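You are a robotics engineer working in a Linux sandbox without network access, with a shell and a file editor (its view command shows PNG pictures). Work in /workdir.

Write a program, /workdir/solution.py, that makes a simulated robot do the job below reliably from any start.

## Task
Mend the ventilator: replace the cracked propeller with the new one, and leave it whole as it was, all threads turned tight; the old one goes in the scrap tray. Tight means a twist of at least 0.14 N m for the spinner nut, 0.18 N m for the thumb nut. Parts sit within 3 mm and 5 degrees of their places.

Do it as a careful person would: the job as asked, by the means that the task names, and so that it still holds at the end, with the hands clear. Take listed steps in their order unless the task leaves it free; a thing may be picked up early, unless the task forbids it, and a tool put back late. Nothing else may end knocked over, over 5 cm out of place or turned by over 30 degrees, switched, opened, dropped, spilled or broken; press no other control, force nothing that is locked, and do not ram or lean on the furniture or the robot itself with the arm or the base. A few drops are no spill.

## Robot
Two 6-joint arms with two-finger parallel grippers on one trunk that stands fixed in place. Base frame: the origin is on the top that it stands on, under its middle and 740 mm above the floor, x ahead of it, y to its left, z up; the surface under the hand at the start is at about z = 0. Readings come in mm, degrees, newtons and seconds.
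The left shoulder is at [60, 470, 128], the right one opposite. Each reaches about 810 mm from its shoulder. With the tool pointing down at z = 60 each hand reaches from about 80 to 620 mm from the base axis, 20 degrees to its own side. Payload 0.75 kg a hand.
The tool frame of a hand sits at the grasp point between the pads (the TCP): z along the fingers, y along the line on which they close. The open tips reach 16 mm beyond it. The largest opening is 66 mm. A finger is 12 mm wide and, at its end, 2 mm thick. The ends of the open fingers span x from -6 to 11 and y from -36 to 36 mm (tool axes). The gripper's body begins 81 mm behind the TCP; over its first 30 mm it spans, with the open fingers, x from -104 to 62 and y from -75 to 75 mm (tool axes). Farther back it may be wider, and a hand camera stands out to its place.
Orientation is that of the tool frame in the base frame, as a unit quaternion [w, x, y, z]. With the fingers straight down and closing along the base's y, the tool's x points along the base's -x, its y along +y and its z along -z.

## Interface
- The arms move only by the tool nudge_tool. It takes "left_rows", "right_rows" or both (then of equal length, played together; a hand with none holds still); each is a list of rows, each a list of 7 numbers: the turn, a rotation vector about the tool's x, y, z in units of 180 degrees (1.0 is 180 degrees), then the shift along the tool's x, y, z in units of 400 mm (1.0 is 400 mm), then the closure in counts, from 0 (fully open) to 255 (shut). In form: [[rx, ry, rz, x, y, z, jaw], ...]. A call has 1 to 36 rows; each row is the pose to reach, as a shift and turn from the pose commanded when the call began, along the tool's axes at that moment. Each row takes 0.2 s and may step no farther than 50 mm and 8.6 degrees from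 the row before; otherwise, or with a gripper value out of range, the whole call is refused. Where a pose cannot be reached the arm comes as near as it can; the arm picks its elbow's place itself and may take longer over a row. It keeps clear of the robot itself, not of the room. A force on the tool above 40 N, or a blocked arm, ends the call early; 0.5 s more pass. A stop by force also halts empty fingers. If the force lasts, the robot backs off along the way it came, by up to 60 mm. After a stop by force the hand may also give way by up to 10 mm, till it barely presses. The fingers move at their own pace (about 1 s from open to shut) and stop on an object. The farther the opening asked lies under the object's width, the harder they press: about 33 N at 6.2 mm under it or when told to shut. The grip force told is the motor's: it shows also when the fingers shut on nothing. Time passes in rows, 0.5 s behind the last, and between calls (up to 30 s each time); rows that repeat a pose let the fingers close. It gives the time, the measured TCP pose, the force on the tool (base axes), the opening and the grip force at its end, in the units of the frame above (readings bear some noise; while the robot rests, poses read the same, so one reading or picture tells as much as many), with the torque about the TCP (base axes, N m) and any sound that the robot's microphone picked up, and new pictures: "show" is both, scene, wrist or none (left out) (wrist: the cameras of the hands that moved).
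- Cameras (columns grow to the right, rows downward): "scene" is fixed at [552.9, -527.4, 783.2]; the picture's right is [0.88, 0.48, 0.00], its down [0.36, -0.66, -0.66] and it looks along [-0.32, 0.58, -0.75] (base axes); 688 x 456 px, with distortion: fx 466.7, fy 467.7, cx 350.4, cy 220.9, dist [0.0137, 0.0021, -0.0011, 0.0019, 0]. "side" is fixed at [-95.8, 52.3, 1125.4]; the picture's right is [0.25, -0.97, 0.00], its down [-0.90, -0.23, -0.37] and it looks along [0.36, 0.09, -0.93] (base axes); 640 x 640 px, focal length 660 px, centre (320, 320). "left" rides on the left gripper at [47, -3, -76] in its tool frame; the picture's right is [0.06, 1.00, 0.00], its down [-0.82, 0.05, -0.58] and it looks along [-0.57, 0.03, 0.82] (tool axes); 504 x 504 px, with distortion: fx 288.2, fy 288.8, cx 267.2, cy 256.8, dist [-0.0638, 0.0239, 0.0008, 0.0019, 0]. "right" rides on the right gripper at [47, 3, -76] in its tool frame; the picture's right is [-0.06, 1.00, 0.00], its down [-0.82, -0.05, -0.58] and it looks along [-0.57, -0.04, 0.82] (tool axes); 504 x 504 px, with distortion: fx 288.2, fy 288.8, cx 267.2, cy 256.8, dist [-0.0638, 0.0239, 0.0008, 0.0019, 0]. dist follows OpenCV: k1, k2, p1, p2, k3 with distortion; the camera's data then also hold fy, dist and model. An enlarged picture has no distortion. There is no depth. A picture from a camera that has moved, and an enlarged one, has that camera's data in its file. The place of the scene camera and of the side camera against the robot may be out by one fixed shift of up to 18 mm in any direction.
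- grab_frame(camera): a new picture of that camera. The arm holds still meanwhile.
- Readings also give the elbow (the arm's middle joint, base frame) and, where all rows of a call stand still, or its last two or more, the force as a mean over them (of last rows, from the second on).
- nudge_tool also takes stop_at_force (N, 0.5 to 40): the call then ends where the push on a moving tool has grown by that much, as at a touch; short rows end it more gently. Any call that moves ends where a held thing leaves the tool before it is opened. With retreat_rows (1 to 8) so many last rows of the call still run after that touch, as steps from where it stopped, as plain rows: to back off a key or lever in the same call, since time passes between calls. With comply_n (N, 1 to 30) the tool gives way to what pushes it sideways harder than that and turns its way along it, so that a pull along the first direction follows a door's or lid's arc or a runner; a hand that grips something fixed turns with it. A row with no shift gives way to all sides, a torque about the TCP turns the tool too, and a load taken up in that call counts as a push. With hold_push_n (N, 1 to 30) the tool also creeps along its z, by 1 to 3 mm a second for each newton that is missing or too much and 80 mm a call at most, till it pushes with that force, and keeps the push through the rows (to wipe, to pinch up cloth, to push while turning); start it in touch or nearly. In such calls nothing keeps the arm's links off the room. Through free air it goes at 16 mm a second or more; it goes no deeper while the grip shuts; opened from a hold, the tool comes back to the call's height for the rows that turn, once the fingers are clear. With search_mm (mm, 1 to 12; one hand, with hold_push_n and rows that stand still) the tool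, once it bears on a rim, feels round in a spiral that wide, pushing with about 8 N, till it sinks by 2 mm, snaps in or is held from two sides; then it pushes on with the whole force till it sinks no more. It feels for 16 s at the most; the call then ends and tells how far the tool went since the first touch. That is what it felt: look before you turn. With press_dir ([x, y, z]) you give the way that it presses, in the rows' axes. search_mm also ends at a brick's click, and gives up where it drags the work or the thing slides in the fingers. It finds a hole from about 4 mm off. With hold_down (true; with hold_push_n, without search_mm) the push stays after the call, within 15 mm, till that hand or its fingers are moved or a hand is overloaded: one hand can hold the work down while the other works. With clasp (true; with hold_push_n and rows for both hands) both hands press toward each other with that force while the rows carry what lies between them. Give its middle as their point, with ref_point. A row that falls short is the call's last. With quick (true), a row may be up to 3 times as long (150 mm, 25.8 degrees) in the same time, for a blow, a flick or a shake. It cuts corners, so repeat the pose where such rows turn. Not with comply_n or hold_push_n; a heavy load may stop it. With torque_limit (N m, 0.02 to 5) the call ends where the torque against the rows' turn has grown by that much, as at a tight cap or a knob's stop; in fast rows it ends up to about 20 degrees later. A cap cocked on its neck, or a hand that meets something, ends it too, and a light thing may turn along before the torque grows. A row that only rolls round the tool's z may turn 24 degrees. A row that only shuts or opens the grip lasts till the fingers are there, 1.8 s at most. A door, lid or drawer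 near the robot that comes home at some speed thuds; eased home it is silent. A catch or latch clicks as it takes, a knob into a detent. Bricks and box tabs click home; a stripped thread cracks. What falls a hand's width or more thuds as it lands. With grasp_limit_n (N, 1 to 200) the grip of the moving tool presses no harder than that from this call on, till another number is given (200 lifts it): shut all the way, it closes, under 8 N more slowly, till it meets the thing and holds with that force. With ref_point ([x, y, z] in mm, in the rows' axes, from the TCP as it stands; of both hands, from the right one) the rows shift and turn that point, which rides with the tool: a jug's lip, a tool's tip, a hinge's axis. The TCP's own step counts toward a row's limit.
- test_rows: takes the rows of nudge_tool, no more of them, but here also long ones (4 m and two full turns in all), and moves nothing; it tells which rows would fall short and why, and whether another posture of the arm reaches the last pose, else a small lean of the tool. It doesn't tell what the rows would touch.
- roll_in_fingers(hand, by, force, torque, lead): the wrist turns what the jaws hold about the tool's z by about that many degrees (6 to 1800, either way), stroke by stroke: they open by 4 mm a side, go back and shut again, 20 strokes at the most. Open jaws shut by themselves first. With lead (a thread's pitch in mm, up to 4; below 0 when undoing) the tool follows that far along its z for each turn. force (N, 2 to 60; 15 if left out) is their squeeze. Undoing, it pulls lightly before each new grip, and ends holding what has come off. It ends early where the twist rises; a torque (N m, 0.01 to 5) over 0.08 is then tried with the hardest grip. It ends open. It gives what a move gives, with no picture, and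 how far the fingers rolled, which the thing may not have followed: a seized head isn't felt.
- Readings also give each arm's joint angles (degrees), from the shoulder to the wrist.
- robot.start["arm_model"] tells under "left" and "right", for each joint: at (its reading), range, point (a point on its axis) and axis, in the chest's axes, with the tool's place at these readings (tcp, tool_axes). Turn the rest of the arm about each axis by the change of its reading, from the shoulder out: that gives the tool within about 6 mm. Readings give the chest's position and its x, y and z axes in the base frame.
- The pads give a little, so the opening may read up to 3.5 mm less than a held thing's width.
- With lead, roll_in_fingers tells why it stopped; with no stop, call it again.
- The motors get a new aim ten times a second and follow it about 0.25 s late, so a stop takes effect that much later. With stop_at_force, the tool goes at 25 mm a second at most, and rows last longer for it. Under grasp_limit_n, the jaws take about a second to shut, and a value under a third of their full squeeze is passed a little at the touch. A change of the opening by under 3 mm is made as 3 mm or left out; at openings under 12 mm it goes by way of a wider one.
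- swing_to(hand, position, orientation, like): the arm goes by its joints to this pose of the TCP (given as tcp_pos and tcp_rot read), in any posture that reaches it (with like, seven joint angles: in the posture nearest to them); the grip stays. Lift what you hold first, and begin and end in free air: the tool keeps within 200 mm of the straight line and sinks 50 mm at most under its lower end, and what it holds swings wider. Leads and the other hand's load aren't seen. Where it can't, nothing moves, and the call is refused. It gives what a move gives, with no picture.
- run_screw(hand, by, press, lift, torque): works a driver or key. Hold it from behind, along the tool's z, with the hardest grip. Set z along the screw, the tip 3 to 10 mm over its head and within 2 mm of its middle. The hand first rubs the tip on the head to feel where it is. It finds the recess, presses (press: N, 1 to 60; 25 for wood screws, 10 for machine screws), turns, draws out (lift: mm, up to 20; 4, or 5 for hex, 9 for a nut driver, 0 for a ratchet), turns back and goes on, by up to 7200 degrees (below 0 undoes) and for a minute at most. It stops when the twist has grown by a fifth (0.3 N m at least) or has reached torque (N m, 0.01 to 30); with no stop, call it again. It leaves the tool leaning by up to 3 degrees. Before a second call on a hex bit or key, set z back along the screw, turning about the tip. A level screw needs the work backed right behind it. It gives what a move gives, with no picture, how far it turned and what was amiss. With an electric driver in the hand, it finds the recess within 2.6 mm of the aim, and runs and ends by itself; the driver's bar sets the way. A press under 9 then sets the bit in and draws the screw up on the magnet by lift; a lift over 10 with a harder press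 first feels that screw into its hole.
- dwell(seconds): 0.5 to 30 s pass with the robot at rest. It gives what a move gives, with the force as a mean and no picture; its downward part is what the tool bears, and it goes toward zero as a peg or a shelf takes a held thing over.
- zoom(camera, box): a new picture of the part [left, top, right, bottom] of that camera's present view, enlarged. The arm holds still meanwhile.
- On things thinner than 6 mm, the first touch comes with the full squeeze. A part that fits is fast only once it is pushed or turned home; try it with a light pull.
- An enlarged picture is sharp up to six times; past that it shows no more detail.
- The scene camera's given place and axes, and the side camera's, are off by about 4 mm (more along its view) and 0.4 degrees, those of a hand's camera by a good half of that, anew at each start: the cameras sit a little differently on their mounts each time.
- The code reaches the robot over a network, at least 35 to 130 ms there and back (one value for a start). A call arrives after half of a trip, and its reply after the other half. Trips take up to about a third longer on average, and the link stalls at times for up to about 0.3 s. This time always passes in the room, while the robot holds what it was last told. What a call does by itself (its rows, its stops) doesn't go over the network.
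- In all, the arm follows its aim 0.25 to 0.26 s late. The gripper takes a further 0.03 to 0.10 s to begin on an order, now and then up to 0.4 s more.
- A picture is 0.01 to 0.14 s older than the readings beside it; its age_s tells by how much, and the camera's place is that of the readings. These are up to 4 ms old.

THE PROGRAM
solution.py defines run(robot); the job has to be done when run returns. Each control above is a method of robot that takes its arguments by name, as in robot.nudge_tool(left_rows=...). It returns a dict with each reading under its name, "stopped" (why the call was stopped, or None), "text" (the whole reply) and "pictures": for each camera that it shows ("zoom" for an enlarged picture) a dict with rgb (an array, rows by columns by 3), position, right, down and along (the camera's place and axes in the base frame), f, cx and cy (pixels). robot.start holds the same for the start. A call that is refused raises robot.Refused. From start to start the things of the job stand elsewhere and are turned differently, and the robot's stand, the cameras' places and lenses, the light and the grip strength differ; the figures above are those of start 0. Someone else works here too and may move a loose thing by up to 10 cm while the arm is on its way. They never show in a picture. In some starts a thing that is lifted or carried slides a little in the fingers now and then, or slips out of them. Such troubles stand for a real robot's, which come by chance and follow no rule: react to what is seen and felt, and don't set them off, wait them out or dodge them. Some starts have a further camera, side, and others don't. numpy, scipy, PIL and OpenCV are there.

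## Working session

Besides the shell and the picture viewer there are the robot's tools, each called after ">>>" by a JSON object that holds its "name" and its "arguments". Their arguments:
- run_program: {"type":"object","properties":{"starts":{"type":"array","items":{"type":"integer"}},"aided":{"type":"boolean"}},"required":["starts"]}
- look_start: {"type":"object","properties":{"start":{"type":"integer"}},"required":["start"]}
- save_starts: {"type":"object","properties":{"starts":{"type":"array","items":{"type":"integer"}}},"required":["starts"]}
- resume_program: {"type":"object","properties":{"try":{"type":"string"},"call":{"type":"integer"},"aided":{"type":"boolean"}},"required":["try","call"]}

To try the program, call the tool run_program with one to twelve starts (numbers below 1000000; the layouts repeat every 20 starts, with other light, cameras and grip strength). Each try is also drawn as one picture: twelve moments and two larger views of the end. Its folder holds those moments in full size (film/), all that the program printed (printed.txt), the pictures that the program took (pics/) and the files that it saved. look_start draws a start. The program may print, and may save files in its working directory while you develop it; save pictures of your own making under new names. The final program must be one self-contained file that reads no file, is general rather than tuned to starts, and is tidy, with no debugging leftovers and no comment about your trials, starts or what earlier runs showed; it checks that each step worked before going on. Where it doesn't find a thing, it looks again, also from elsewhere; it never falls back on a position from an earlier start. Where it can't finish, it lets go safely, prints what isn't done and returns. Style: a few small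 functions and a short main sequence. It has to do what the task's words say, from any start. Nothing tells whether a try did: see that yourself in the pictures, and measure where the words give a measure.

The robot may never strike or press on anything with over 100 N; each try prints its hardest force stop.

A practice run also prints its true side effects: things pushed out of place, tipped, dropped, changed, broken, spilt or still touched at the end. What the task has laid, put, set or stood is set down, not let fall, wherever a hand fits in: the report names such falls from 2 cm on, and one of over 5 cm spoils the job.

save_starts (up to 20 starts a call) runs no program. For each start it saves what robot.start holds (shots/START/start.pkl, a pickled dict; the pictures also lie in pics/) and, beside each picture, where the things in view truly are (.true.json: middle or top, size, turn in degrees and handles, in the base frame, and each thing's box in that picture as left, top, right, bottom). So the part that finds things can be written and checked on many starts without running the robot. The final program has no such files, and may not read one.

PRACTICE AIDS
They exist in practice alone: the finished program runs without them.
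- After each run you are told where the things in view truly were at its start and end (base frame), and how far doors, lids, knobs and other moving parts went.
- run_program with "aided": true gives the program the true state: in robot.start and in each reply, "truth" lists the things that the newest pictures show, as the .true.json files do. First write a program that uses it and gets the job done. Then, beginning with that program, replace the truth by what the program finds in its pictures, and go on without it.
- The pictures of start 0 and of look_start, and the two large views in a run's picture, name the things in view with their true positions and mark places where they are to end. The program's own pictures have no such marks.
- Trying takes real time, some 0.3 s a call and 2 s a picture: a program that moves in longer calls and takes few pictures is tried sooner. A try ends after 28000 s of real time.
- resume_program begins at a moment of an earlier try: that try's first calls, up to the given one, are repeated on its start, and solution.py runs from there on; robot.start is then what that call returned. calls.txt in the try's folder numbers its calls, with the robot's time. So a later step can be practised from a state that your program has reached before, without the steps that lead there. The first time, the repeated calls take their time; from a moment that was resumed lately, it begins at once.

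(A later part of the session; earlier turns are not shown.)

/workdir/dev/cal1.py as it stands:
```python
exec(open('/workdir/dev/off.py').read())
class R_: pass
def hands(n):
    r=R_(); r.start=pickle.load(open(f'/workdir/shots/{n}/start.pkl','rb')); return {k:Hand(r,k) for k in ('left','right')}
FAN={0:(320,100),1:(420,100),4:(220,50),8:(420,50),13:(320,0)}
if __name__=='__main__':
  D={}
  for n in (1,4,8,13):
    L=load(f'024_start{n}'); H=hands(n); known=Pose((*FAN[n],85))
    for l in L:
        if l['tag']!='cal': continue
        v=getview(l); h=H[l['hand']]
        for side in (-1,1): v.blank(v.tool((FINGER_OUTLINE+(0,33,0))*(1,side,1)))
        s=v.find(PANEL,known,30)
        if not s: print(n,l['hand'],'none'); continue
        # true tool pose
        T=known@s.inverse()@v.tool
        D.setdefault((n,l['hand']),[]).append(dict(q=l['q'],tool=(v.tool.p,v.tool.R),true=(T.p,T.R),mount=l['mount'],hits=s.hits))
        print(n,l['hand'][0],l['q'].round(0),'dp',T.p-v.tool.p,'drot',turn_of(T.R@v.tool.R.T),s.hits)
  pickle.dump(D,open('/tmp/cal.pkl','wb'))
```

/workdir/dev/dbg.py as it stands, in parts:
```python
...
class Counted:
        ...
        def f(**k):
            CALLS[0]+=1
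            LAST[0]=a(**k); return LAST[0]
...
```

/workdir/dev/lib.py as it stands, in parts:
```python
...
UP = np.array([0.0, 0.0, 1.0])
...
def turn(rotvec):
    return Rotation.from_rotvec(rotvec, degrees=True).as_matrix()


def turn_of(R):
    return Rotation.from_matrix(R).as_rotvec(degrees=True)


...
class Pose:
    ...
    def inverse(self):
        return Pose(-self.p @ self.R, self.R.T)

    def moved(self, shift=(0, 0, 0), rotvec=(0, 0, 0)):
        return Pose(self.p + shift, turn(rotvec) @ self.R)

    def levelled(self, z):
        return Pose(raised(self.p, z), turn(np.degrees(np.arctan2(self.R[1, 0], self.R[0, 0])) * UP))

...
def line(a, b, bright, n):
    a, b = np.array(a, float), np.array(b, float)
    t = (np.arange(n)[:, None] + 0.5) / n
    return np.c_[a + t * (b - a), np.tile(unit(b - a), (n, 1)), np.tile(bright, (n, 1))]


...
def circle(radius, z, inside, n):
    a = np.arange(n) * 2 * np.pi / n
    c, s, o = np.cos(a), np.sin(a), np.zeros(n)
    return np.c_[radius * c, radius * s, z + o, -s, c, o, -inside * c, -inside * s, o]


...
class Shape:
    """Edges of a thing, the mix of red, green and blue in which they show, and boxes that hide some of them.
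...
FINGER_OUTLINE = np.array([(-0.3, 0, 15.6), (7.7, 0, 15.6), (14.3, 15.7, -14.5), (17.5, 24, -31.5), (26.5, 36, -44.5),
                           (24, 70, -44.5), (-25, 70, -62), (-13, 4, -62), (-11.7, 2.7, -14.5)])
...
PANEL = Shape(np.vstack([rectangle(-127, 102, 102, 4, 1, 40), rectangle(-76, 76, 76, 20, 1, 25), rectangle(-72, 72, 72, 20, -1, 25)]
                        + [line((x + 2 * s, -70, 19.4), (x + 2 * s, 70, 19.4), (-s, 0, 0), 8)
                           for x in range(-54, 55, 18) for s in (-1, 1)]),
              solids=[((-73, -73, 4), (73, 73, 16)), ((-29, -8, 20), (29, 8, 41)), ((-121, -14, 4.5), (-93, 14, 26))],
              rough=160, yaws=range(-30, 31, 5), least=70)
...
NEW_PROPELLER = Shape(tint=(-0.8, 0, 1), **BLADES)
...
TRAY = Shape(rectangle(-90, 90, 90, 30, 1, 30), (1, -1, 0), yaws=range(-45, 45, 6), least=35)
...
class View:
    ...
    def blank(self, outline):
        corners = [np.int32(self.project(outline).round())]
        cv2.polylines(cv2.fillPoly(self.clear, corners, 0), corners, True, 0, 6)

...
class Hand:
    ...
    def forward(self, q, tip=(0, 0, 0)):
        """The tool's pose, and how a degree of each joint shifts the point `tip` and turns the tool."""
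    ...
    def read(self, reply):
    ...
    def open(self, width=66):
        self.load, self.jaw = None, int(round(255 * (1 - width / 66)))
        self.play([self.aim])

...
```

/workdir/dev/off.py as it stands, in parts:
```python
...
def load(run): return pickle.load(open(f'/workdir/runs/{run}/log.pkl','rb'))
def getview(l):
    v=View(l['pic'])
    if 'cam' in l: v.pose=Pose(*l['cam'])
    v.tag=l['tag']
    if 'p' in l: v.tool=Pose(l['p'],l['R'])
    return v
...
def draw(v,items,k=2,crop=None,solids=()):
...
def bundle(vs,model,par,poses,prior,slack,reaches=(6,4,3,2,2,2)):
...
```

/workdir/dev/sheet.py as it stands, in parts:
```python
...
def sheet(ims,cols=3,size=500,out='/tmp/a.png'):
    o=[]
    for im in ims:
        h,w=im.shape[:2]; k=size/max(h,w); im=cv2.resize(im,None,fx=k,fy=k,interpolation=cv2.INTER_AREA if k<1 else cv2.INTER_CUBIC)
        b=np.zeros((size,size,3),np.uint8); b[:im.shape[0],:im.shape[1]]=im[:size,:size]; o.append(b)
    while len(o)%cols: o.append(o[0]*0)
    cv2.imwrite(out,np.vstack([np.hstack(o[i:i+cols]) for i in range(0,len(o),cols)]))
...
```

```bash
cd /workdir; cat > dev/cal3.py <<'EOF'
__name__='x'
exec(open('/workdir/dev/cal1.py').read())
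D=pickle.load(open('/tmp/cal.pkl','rb'))
PRI=np.array([0.3,0.4,3,2,4, 2, 0.3,0.3, 100,100,20])
def tool(h,q,x):
    return h.forward(q+np.r_[0,x[:5]])[0].moved((0,0,x[5]))@Pose((0,0,16),turn([x[6],x[7],0]))@Pose((0,0,-16))
def calib(h,obs,known):
    def res(x):
        K=known.moved((x[8],x[9],0),x[10]*UP); out=[]
        for o in obs:
            S=tool(h,o['q'],x)@Pose(*o['true']).inverse()@known
            out.append(np.r_[(S.p-K.p)/0.3,turn_of(S.R@K.R.T)/0.1])
        return np.array(out)
    return least_squares(lambda x:np.r_[res(x).ravel(),x/PRI],np.zeros(11),loss='soft_l1').x
rng=np.random.default_rng(0)
for (n,name),obs in D.items():
    h=hands(n)[name]; known=Pose((*FAN[n],85))
    obs=[o for o in obs if o['hits']>280]
    L=load(f'023_start{n}')
    for sub in (obs,[obs[i] for i in rng.choice(len(obs),4,replace=False)],[obs[i] for i in rng.choice(len(obs),4,replace=False)]):
        x=calib(h,sub,known); K=known.moved((x[8],x[9],0),x[10]*UP); print(n,name,len(sub),x)
        s=''
        for i,l in enumerate(L):
            if l.get('hand')!=name or 'held' in l: continue
            for nm,st,r in l.get('fits',[]):
                if r is None or nm in ('FINGERS','SPINNER','THUMB_NUT'): continue
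                S=tool(h,l['q'],x)@Pose(l['p'],l['R']).inverse()@Pose(*r)
                S=known@K.inverse()@S
                if n==13 and len(sub)>4: print('     ',i,nm,S.p,turn_of(S.R))
                elif i>14: s+=f' #{i} {S.p.round(1)}'
        if s: print('   ',s)
EOF
python3 dev/cal3.py
```

```text
1 left 20 [-0.    0.14 -1.57 -1.18  0.67 -0.51 -0.07  0.02  6.06  5.04  0.54]
1 left 4 [-0.05  0.01 -1.46 -1.12  0.85 -1.4  -0.25  0.12  5.84  5.13  0.71]
1 left 4 [ 0.1  -0.04 -1.57 -1.13  0.7  -0.66 -0.04  0.04  6.57  4.61  0.58]
1 right 14 [ -0.37  -0.12   3.85   3.    -0.63  -0.39  -0.31   0.18 -21.89  11.32   1.19]
     #15 [ 520.5 -149.5    0.5] #17 [420.5  98.1  -1. ] #19 [ 521.1 -149.5    0.9] #21 [420.6  97.4  -0.9]
1 right 4 [ -0.26  -0.11   4.12   3.03  -1.04   0.47  -0.07   0.12 -23.54  12.07   1.53]
     #15 [ 519.7 -149.6    0.3] #17 [421.7  97.1  -1.8] #19 [ 520.2 -149.9    0.6] #21 [421.8  96.5  -1.6]
1 right 4 [ -0.24  -0.31   3.87   3.2   -0.8   -0.23  -0.31   0.07 -22.17  11.57   1.33]
     #15 [ 520.  -149.8    0.4] #17 [420.9  97.8  -1.5] #19 [ 520.5 -149.9    0.8] #21 [421.   97.1  -1.3]
4 left 18 [ 0.07 -0.02  3.    0.78 -6.   -0.99  0.21 -0.07 -8.6  -4.51 -0.94]
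4 left 4 [ 0.06 -0.01  2.98  0.79 -5.93 -1.22  0.21 -0.07 -8.52 -4.38 -0.89]
4 left 4 [-0.02  0.04  3.    0.78 -5.86 -1.44  0.24 -0.12 -8.62 -4.52 -0.79]
4 right 14 [  0.05   0.11   0.74   2.19  -1.84  -0.56  -0.33  -0.01 -11.24   0.46   0.47]
4 right 4 [ -0.     0.28   0.75   2.05  -1.86  -0.01  -0.33  -0.01 -11.39   0.39   0.49]
4 right 4 [  0.08   0.09   0.75   2.19  -1.86  -0.57  -0.32   0.02 -11.32   0.51   0.5 ]
8 left 16 [ 0.09  0.14 -4.86 -1.15  5.02 -1.13  0.12 -0.22 13.95 13.96  1.53]
8 left 4 [ 0.14  0.03 -4.93 -1.14  4.99 -1.46  0.19 -0.15 14.21 13.65  1.47]
8 left 4 [-0.02  0.2  -4.85 -1.12  5.07 -1.38  0.12 -0.23 13.57 14.43  1.59]
8 right 15 [-0.    0.41 -1.78 -1.41 -0.56 -0.87  0.04 -0.16  7.42 -5.73 -0.43]
8 right 4 [ 0.03  0.23 -1.82 -1.3  -0.5  -1.56  0.04 -0.09  7.6  -5.74 -0.49]
8 right 4 [ 0.07  0.47 -1.85 -1.7  -0.67 -0.09  0.   -0.    8.02 -5.12 -0.3 ]
13 left 16 [ -0.03  -0.06   3.65   0.9    1.85  -0.28  -0.29   0.08 -11.96  -8.2   -1.16]
      2 PANEL [320.15   0.33  84.57] [0.27 0.06 0.07]
      3 PANEL [320.01  -0.02  84.93] [ 0.07  0.08 -0.  ]
      4 PANEL [319.93  -0.08  84.9 ] [ 0.03  0.07 -0.  ]
      5 PANEL [320.    -0.2   85.08] [ 0.03  0.01 -0.01]
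      7 PANEL [320.27  -0.01  84.72] [ 0.14 -0.01  0.02]
      8 PANEL [320.13   0.03  84.89] [ 0.11 -0.09  0.03]
      10 HOUSING [320.17  -0.21  -1.78] [0.02 0.06 0.05]
      11 HOUSING [320.37   0.04  -1.76] [0.06 0.03 0.03]
      12 HOUSING [320.11  -0.09  -1.5 ] [ 0.06 -0.18 -0.08]
      13 HOUSING [320.19   0.14  -1.64] [ 0.12 -0.17  0.03]
      30 PANEL [ 53.65 203.63   0.13] [0.08 0.17 0.46]
      31 PANEL [ 53.6  204.06   0.27] [0.05 0.11 0.41]
      32 PANEL [ 53.64 204.36   0.45] [0.08 0.12 0.44]
13 left 4 [ -0.14   0.1    3.63   0.89   1.7   -0.16  -0.26   0.05 -12.56  -7.52  -1.3 ]
     #30 [ 54.3 203.1  -0. ] #31 [ 54.  203.6   0.1] #32 [ 54.  204.    0.4]
13 left 4 [  0.01  -0.05   3.61   0.81   1.93   0.08  -0.26   0.11 -11.67  -8.45  -1.08]
     #30 [ 53.8 203.8   0.2] #31 [ 53.7 204.4   0.4] #32 [ 53.7 204.8   0.6]
13 right 16 [-0.02 -0.5  -2.17  1.3  -1.68 -1.99 -0.52 -0.03  3.29 -5.17 -0.73]
      15 TRAY [ 418.43 -249.24    0.51] [-0.33 -0.65 -0.25]
      16 HOUSING [320.67  -0.21  -1.34] [-0.11 -0.19  0.  ]
      17 HOUSING [320.7   -0.11  -1.39] [ 0.04 -0.17 -0.06]
      19 NEW_PROPELLER [ 157.72 -214.94   -1.14] [-0.06 -0.13 -0.25]
      20 NEW_PROPELLER [ 158.49 -215.27   -1.17] [-0.11 -0.15 -0.45]
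      21 NEW_PROPELLER [ 158.53 -215.47   -1.24] [-0.16 -0.16 -0.43]
13 right 4 [-0.01 -0.23 -2.23  0.97 -1.79 -0.69 -0.6  -0.06  3.32 -4.98 -0.65]
     #15 [ 418.4 -249.2    0.4] #16 [320.8  -0.3  -1.5] #17 [320.9  -0.3  -1.6] #19 [ 157.7 -214.7   -1.3] #20 [ 158.2 -215.6   -1.2] #21 [ 158.2 -216.    -1.2]
13 right 4 [-0.23 -0.01 -2.06  1.03 -1.65 -0.61 -0.42  0.09  2.29 -5.8  -0.71]
     #15 [ 417.8 -249.3    0.4] #16 [320.7  -0.5  -0.7] #17 [320.8  -0.2  -0.6] #19 [ 157.7 -215.7   -1.2] #20 [ 158.4 -216.3   -1.1] #21 [ 158.4 -216.6   -1. ]
```

```bash
cd /workdir; grep -n -A22 "fit #9 PANEL" runs/023_start4/printed.txt | cut -c1-330; cat dev/sheet.py; cat > /tmp/v.py <<'EOF'
exec(open('/workdir/dev/off.py').read())
L=load('023_start4'); ims=[]
for i in (11,12):
    l=L[i]; v=getview(l); P=v.tool@Pose(*l['held'][1:]); ims.append(draw(v,[(PANEL.edges,P)],k=1.3))
L=load('023_start13')
for i in (18,23):
    l=L[i]; v=getview(l); P=v.tool@Pose(*l['held'][1:]); ims.append(draw(v,[(NEW_PROPELLER.edges,P),(TRAY.edges,Pose((412,-254,0)),(0,255,0))],k=1.3))
cv2.imwrite('/tmp/a.png',np.vstack([np.hstack(ims[:2]),np.hstack(ims[2:])]))
EOF
python3 /tmp/v.py
```

```text
69:   fit #9 PANEL [209.64  51.4   85.18] rot [0.13 0.   5.09] moved [-0.79 -2.79  0.18] hits 237 0.88 truth [208.0, 50.0] foot 85.0 tilt 0 yaw -90.0
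70-  l error [-0.28 -1.68  2.82  3.12 -0.69 -0.31] thing [210.43  54.19  85.  ]
71-  l move t=128.2 c76 to [203.46  53.58 123.  ] miss [ 1.13 -1.65 -0.56] rot [ 0.04  0.07 -0.14] F [ 0.4  0.7 -0.9] w 28.0 
72-  l trim c77 miss [-0.07  0.06 -0.35]
73-  l close louvre panel w 13.5 g 32.4 held [-7.22 -0.42 37.72]
74-  l move t=133.1 c79 to [203.39  53.64 153.75] miss [-0.23 -0.65 -8.87] rot [ 0.9   0.3  -0.08] F [ 2.6 -6.6 -0.7] w 13.5 
75-TROUBLE the left arm was stopped: stopped in row 14 (left hand): the held thing left the tool; the commanded pose is now the measured one
76-CHECKPOINT trouble call 80
77-{'propeller': ([121.0, -186.0, 16.0], 0), 'louvre panel': ([-53.0, 193.0, 122.0], 2), 'spinner nut': ([220.0, 50.0, 83.0], 0), 'thumb nut': ([137.0, 233.0, 10.0], 0), 'cracked propeller': ([221.0, 50.0, 54.0], 0), 'scrap tray': ([320.0, -200.0, 15.0], 0)}
78-  l move t=139.7 c82 to [-61.61 199.42  62.75] miss [-0.72  1.04  0.8 ] rot [0.04 0.25 0.11] F [ 1.4  2.6 -2.6] w 13.5 
79-   fit #11 PANEL NONE truth [-61.0, 192.0] foot 4.0 tilt 3 yaw -90.0
80-  l move t=142.2 c84 to [-61.61 199.42  33.75] miss [-2.85 -4.72 14.07] rot [-1.88  0.97  0.  ] F [ 0.3  8.  33. ] w 13.5 PRESS
81-  l move t=144.6 c85 to [-64.46 194.71 153.75] miss [ 0.48 -1.25  1.  ] rot [-0.01 -0.03 -0.16] F [-0.8 -3.3 -0.2] w 13.5 
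82-  l move t=146.4 c86 to [-61.61 239.42 153.75] miss [ 0.3  -1.34  1.41] rot [-0.11  0.11  0.17] F [-0.6 -2.   0.3] w 13.5 
83-  l move t=148.6 c87 to [-61.61 239.42  62.75] miss [-1.53  0.81  0.08] rot [ 0.13  0.01 -0.12] F [-2.4 -3.2 -2.2] w 13.5 
84-   fit #12 PANEL NONE truth [-61.0, 232.0] foot 12.0 tilt 2 yaw -90.0
85-  l move t=151.1 c89 to [-61.61 239.42  33.75] miss [-2.33 -1.81 10.49] rot [-1.33  0.7  -0.22] F [ 1.4  8.  37.9] w 13.5 PRESS
86-TROUBLE there is no room to set the louvre panel down
87-CHECKPOINT trouble call 89
88-{'propeller': ([121.0, -186.0, 16.0], 0), 'louvre panel': ([-62.0, 228.0, 20.0], 0), 'spinner nut': ([220.0, 50.0, 83.0], 0), 'thumb nut': ([137.0, 233.0, 10.0], 0), 'cracked propeller': ([221.0, 50.0, 54.0], 0), 'scrap tray': ([320.0, -200.0, 15.0], 0)}
89-GAVE UP
import pickle, cv2, numpy as np, sys
def sheet(ims,cols=3,size=500,out='/tmp/a.png'):
    o=[]
    for im in ims:
        h,w=im.shape[:2]; k=size/max(h,w); im=cv2.resize(im,None,fx=k,fy=k,interpolation=cv2.INTER_AREA if k<1 else cv2.INTER_CUBIC)
        b=np.zeros((size,size,3),np.uint8); b[:im.shape[0],:im.shape[1]]=im[:size,:size]; o.append(b)
    while len(o)%cols: o.append(o[0]*0)
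    cv2.imwrite(out,np.vstack([np.hstack(o[i:i+cols]) for i in range(0,len(o),cols)]))
if __name__=='__main__':
    L=pickle.load(open(sys.argv[1]+'/log.pkl','rb'))
    if len(sys.argv)==2: print([(i,l['tag']) for i,l in enumerate(L)]); sys.exit()
    ims=[]
    for t in sys.argv[4:]:
        l=L[int(t)] if t.lstrip('-').isdigit() else [x for x in L if x['tag']==t][0]
        im=l['pic']['rgb'][:,:,::-1].copy(); cv2.putText(im,t+' '+l['tag'],(5,15),0,0.5,(255,255,0),1); ims.append(im)
    sheet(ims,int(sys.argv[2]),int(sys.argv[3]))
```

View /tmp/a.png

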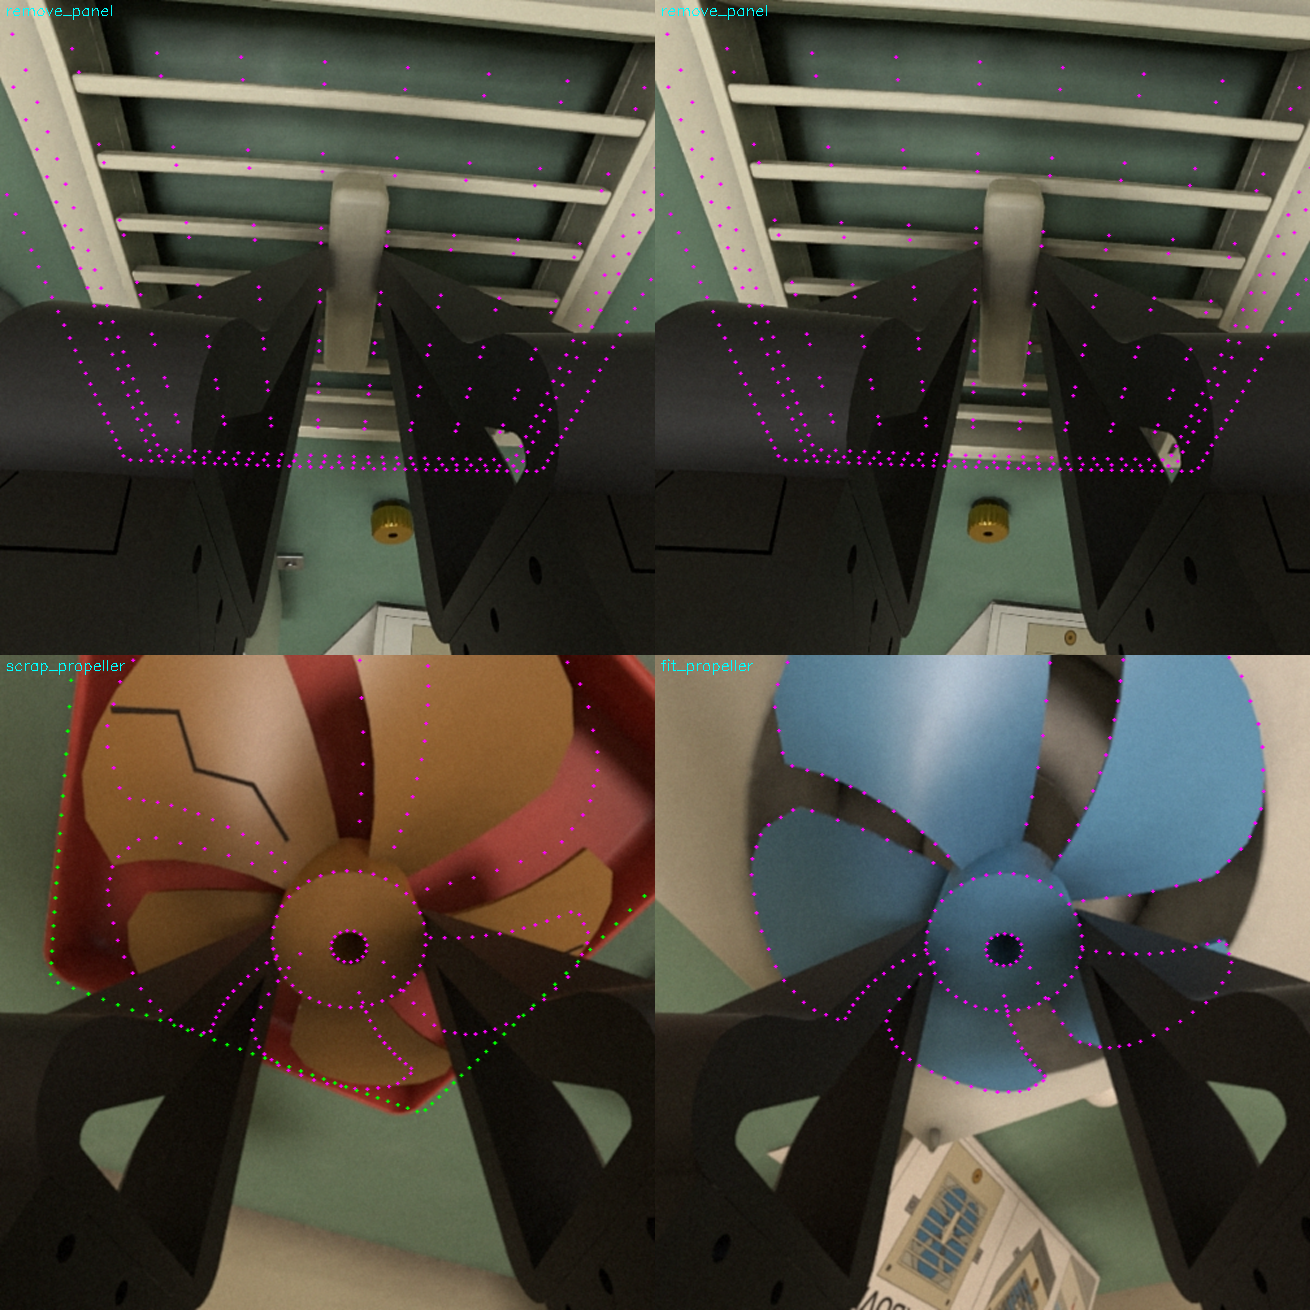

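```bash
cd /workdir; cat > dev/cal4.py <<'EOF'
src=open('/workdir/dev/cal3.py').read().split('rng=np')[0]
exec(src)
vs=[];poses=[]
for (n,name),obs in D.items():
    if (n,name) not in ((13,'left'),(13,'right'),(1,'left'),(1,'right')): continue
    h=hands(n)[name]; known=Pose((*FAN[n],85))
    print(sorted((o['hits'],round(float(np.linalg.norm(Pose(*o['true']).p-o['tool'][0])))) for o in obs))
    obs=[o for o in obs if o['hits']>280]
    L=load(f'023_start{n}'); x=calib(h,obs,known); K=known.moved((x[8],x[9],0),x[10]*UP)
    for i,l in enumerate(L):
        if l.get('hand')!=name or not any(f[0]=='HOUSING' and f[2] for f in l.get('fits',[])): continue
        v=getview(l); T=K.levelled(0).inverse()@tool(h,l['q'],x); v.pose=T@Pose(*l['mount']); v.tag=f'{n}{name[0]}{i}'
        for side in (-1,1): v.blank(T((FINGER_OUTLINE+(0,33,0))*(1,side,1)))
        vs.append(v); poses.append(Pose())
def model(p):
    x0,x1,y0,y1,z,r,zr,cx,cy=p
    return Shape(np.vstack([line((x0,y0,z),(x0,y1,z),(1,0,0),40),line((x1,y0,z),(x1,y1,z),(-1,0,0),40),line((x0,y0,z),(x1,y0,z),(0,1,0),40),line((x0,y1,z),(x1,y1,z),(0,-1,0),40),circle(r,zr,-1,90)+[cx,cy,0,0,0,0,0,0,0]]))
par,P=bundle(vs,model,[-125,100,-100,100,85,80,85,0,0],poses,[5]*9,[0.1,0.1,0.1,0.03,0.03,0.03])
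sheet([draw(v,[(model(par).edges,p)],k=1.3) for v,p in list(zip(vs,P))[::2]],3,520)
EOF
python3 dev/cal4.py
```

```text
[(237, 5), (260, 4), (285, 4), (313, 3), (319, 5), (322, 4), (324, 3), (329, 4), (334, 3), (339, 3), (339, 4), (343, 4), (358, 5), (359, 4), (361, 4), (364, 4), (368, 4), (373, 2), (376, 4), (382, 4), (388, 4), (390, 4)]
[(289, 11), (310, 11), (329, 12), (331, 13), (332, 10), (337, 11), (345, 12), (348, 12), (351, 13), (352, 10), (352, 13), (366, 11), (374, 14), (406, 11)]
[(210, 28), (220, 4), (226, 14), (230, 11), (270, 5), (285, 4), (330, 5), (340, 4), (346, 5), (349, 5), (361, 5), (362, 3), (362, 5), (367, 5), (369, 6), (370, 5), (372, 6), (376, 5), (383, 3), (389, 5), (394, 5)]
[(297, 1), (322, 3), (337, 3), (340, 5), (342, 5), (348, 3), (351, 7), (357, 4), (359, 3), (360, 6), (363, 3), (369, 4), (373, 3), (379, 4), (379, 4), (400, 4)]
1l10 [-0.13 -0.06 -0.2   0.01 -0.   -0.01] hits 216 of 217 med 0.18
1l11 [ 0.19  0.05  0.12 -0.    0.02 -0.01] hits 202 of 209 med 0.17
1l12 [-0.17  0.1  -0.04 -0.   -0.01 -0.01] hits 140 of 140 med 0.17
1l13 [-0.09  0.04  0.1  -0.   -0.   -0.  ] hits 100 of 101 med 0.15
1r17 [ 0.16 -0.08  0.12 -0.   -0.01  0.  ] hits 66 of 102 med 0.71
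1r21 [ 0.14 -0.09  0.06  0.   -0.01 -0.  ] hits 56 of 107 med 0.85
13l10 [-0.03 -0.09 -0.14  0.    0.02  0.01] hits 213 of 216 med 0.2
13l11 [ 0.05  0.02 -0.11  0.    0.03  0.  ] hits 201 of 211 med 0.19
13l12 [-0.18 -0.02 -0.06  0.01 -0.02 -0.01] hits 136 of 139 med 0.13
13l13 [-0.13  0.08 -0.06  0.   -0.   -0.  ] hits 90 of 94 med 0.26
13r16 [ 0.11 -0.01  0.1   0.    0.   -0.  ] hits 115 of 133 med 0.14
13r17 [ 0.08  0.06  0.12  0.   -0.   -0.  ] hits 68 of 80 med 0.2
par [-124.68  100.81 -100.05  100.01   83.38   80.37   83.02    0.54   -0.03]
```

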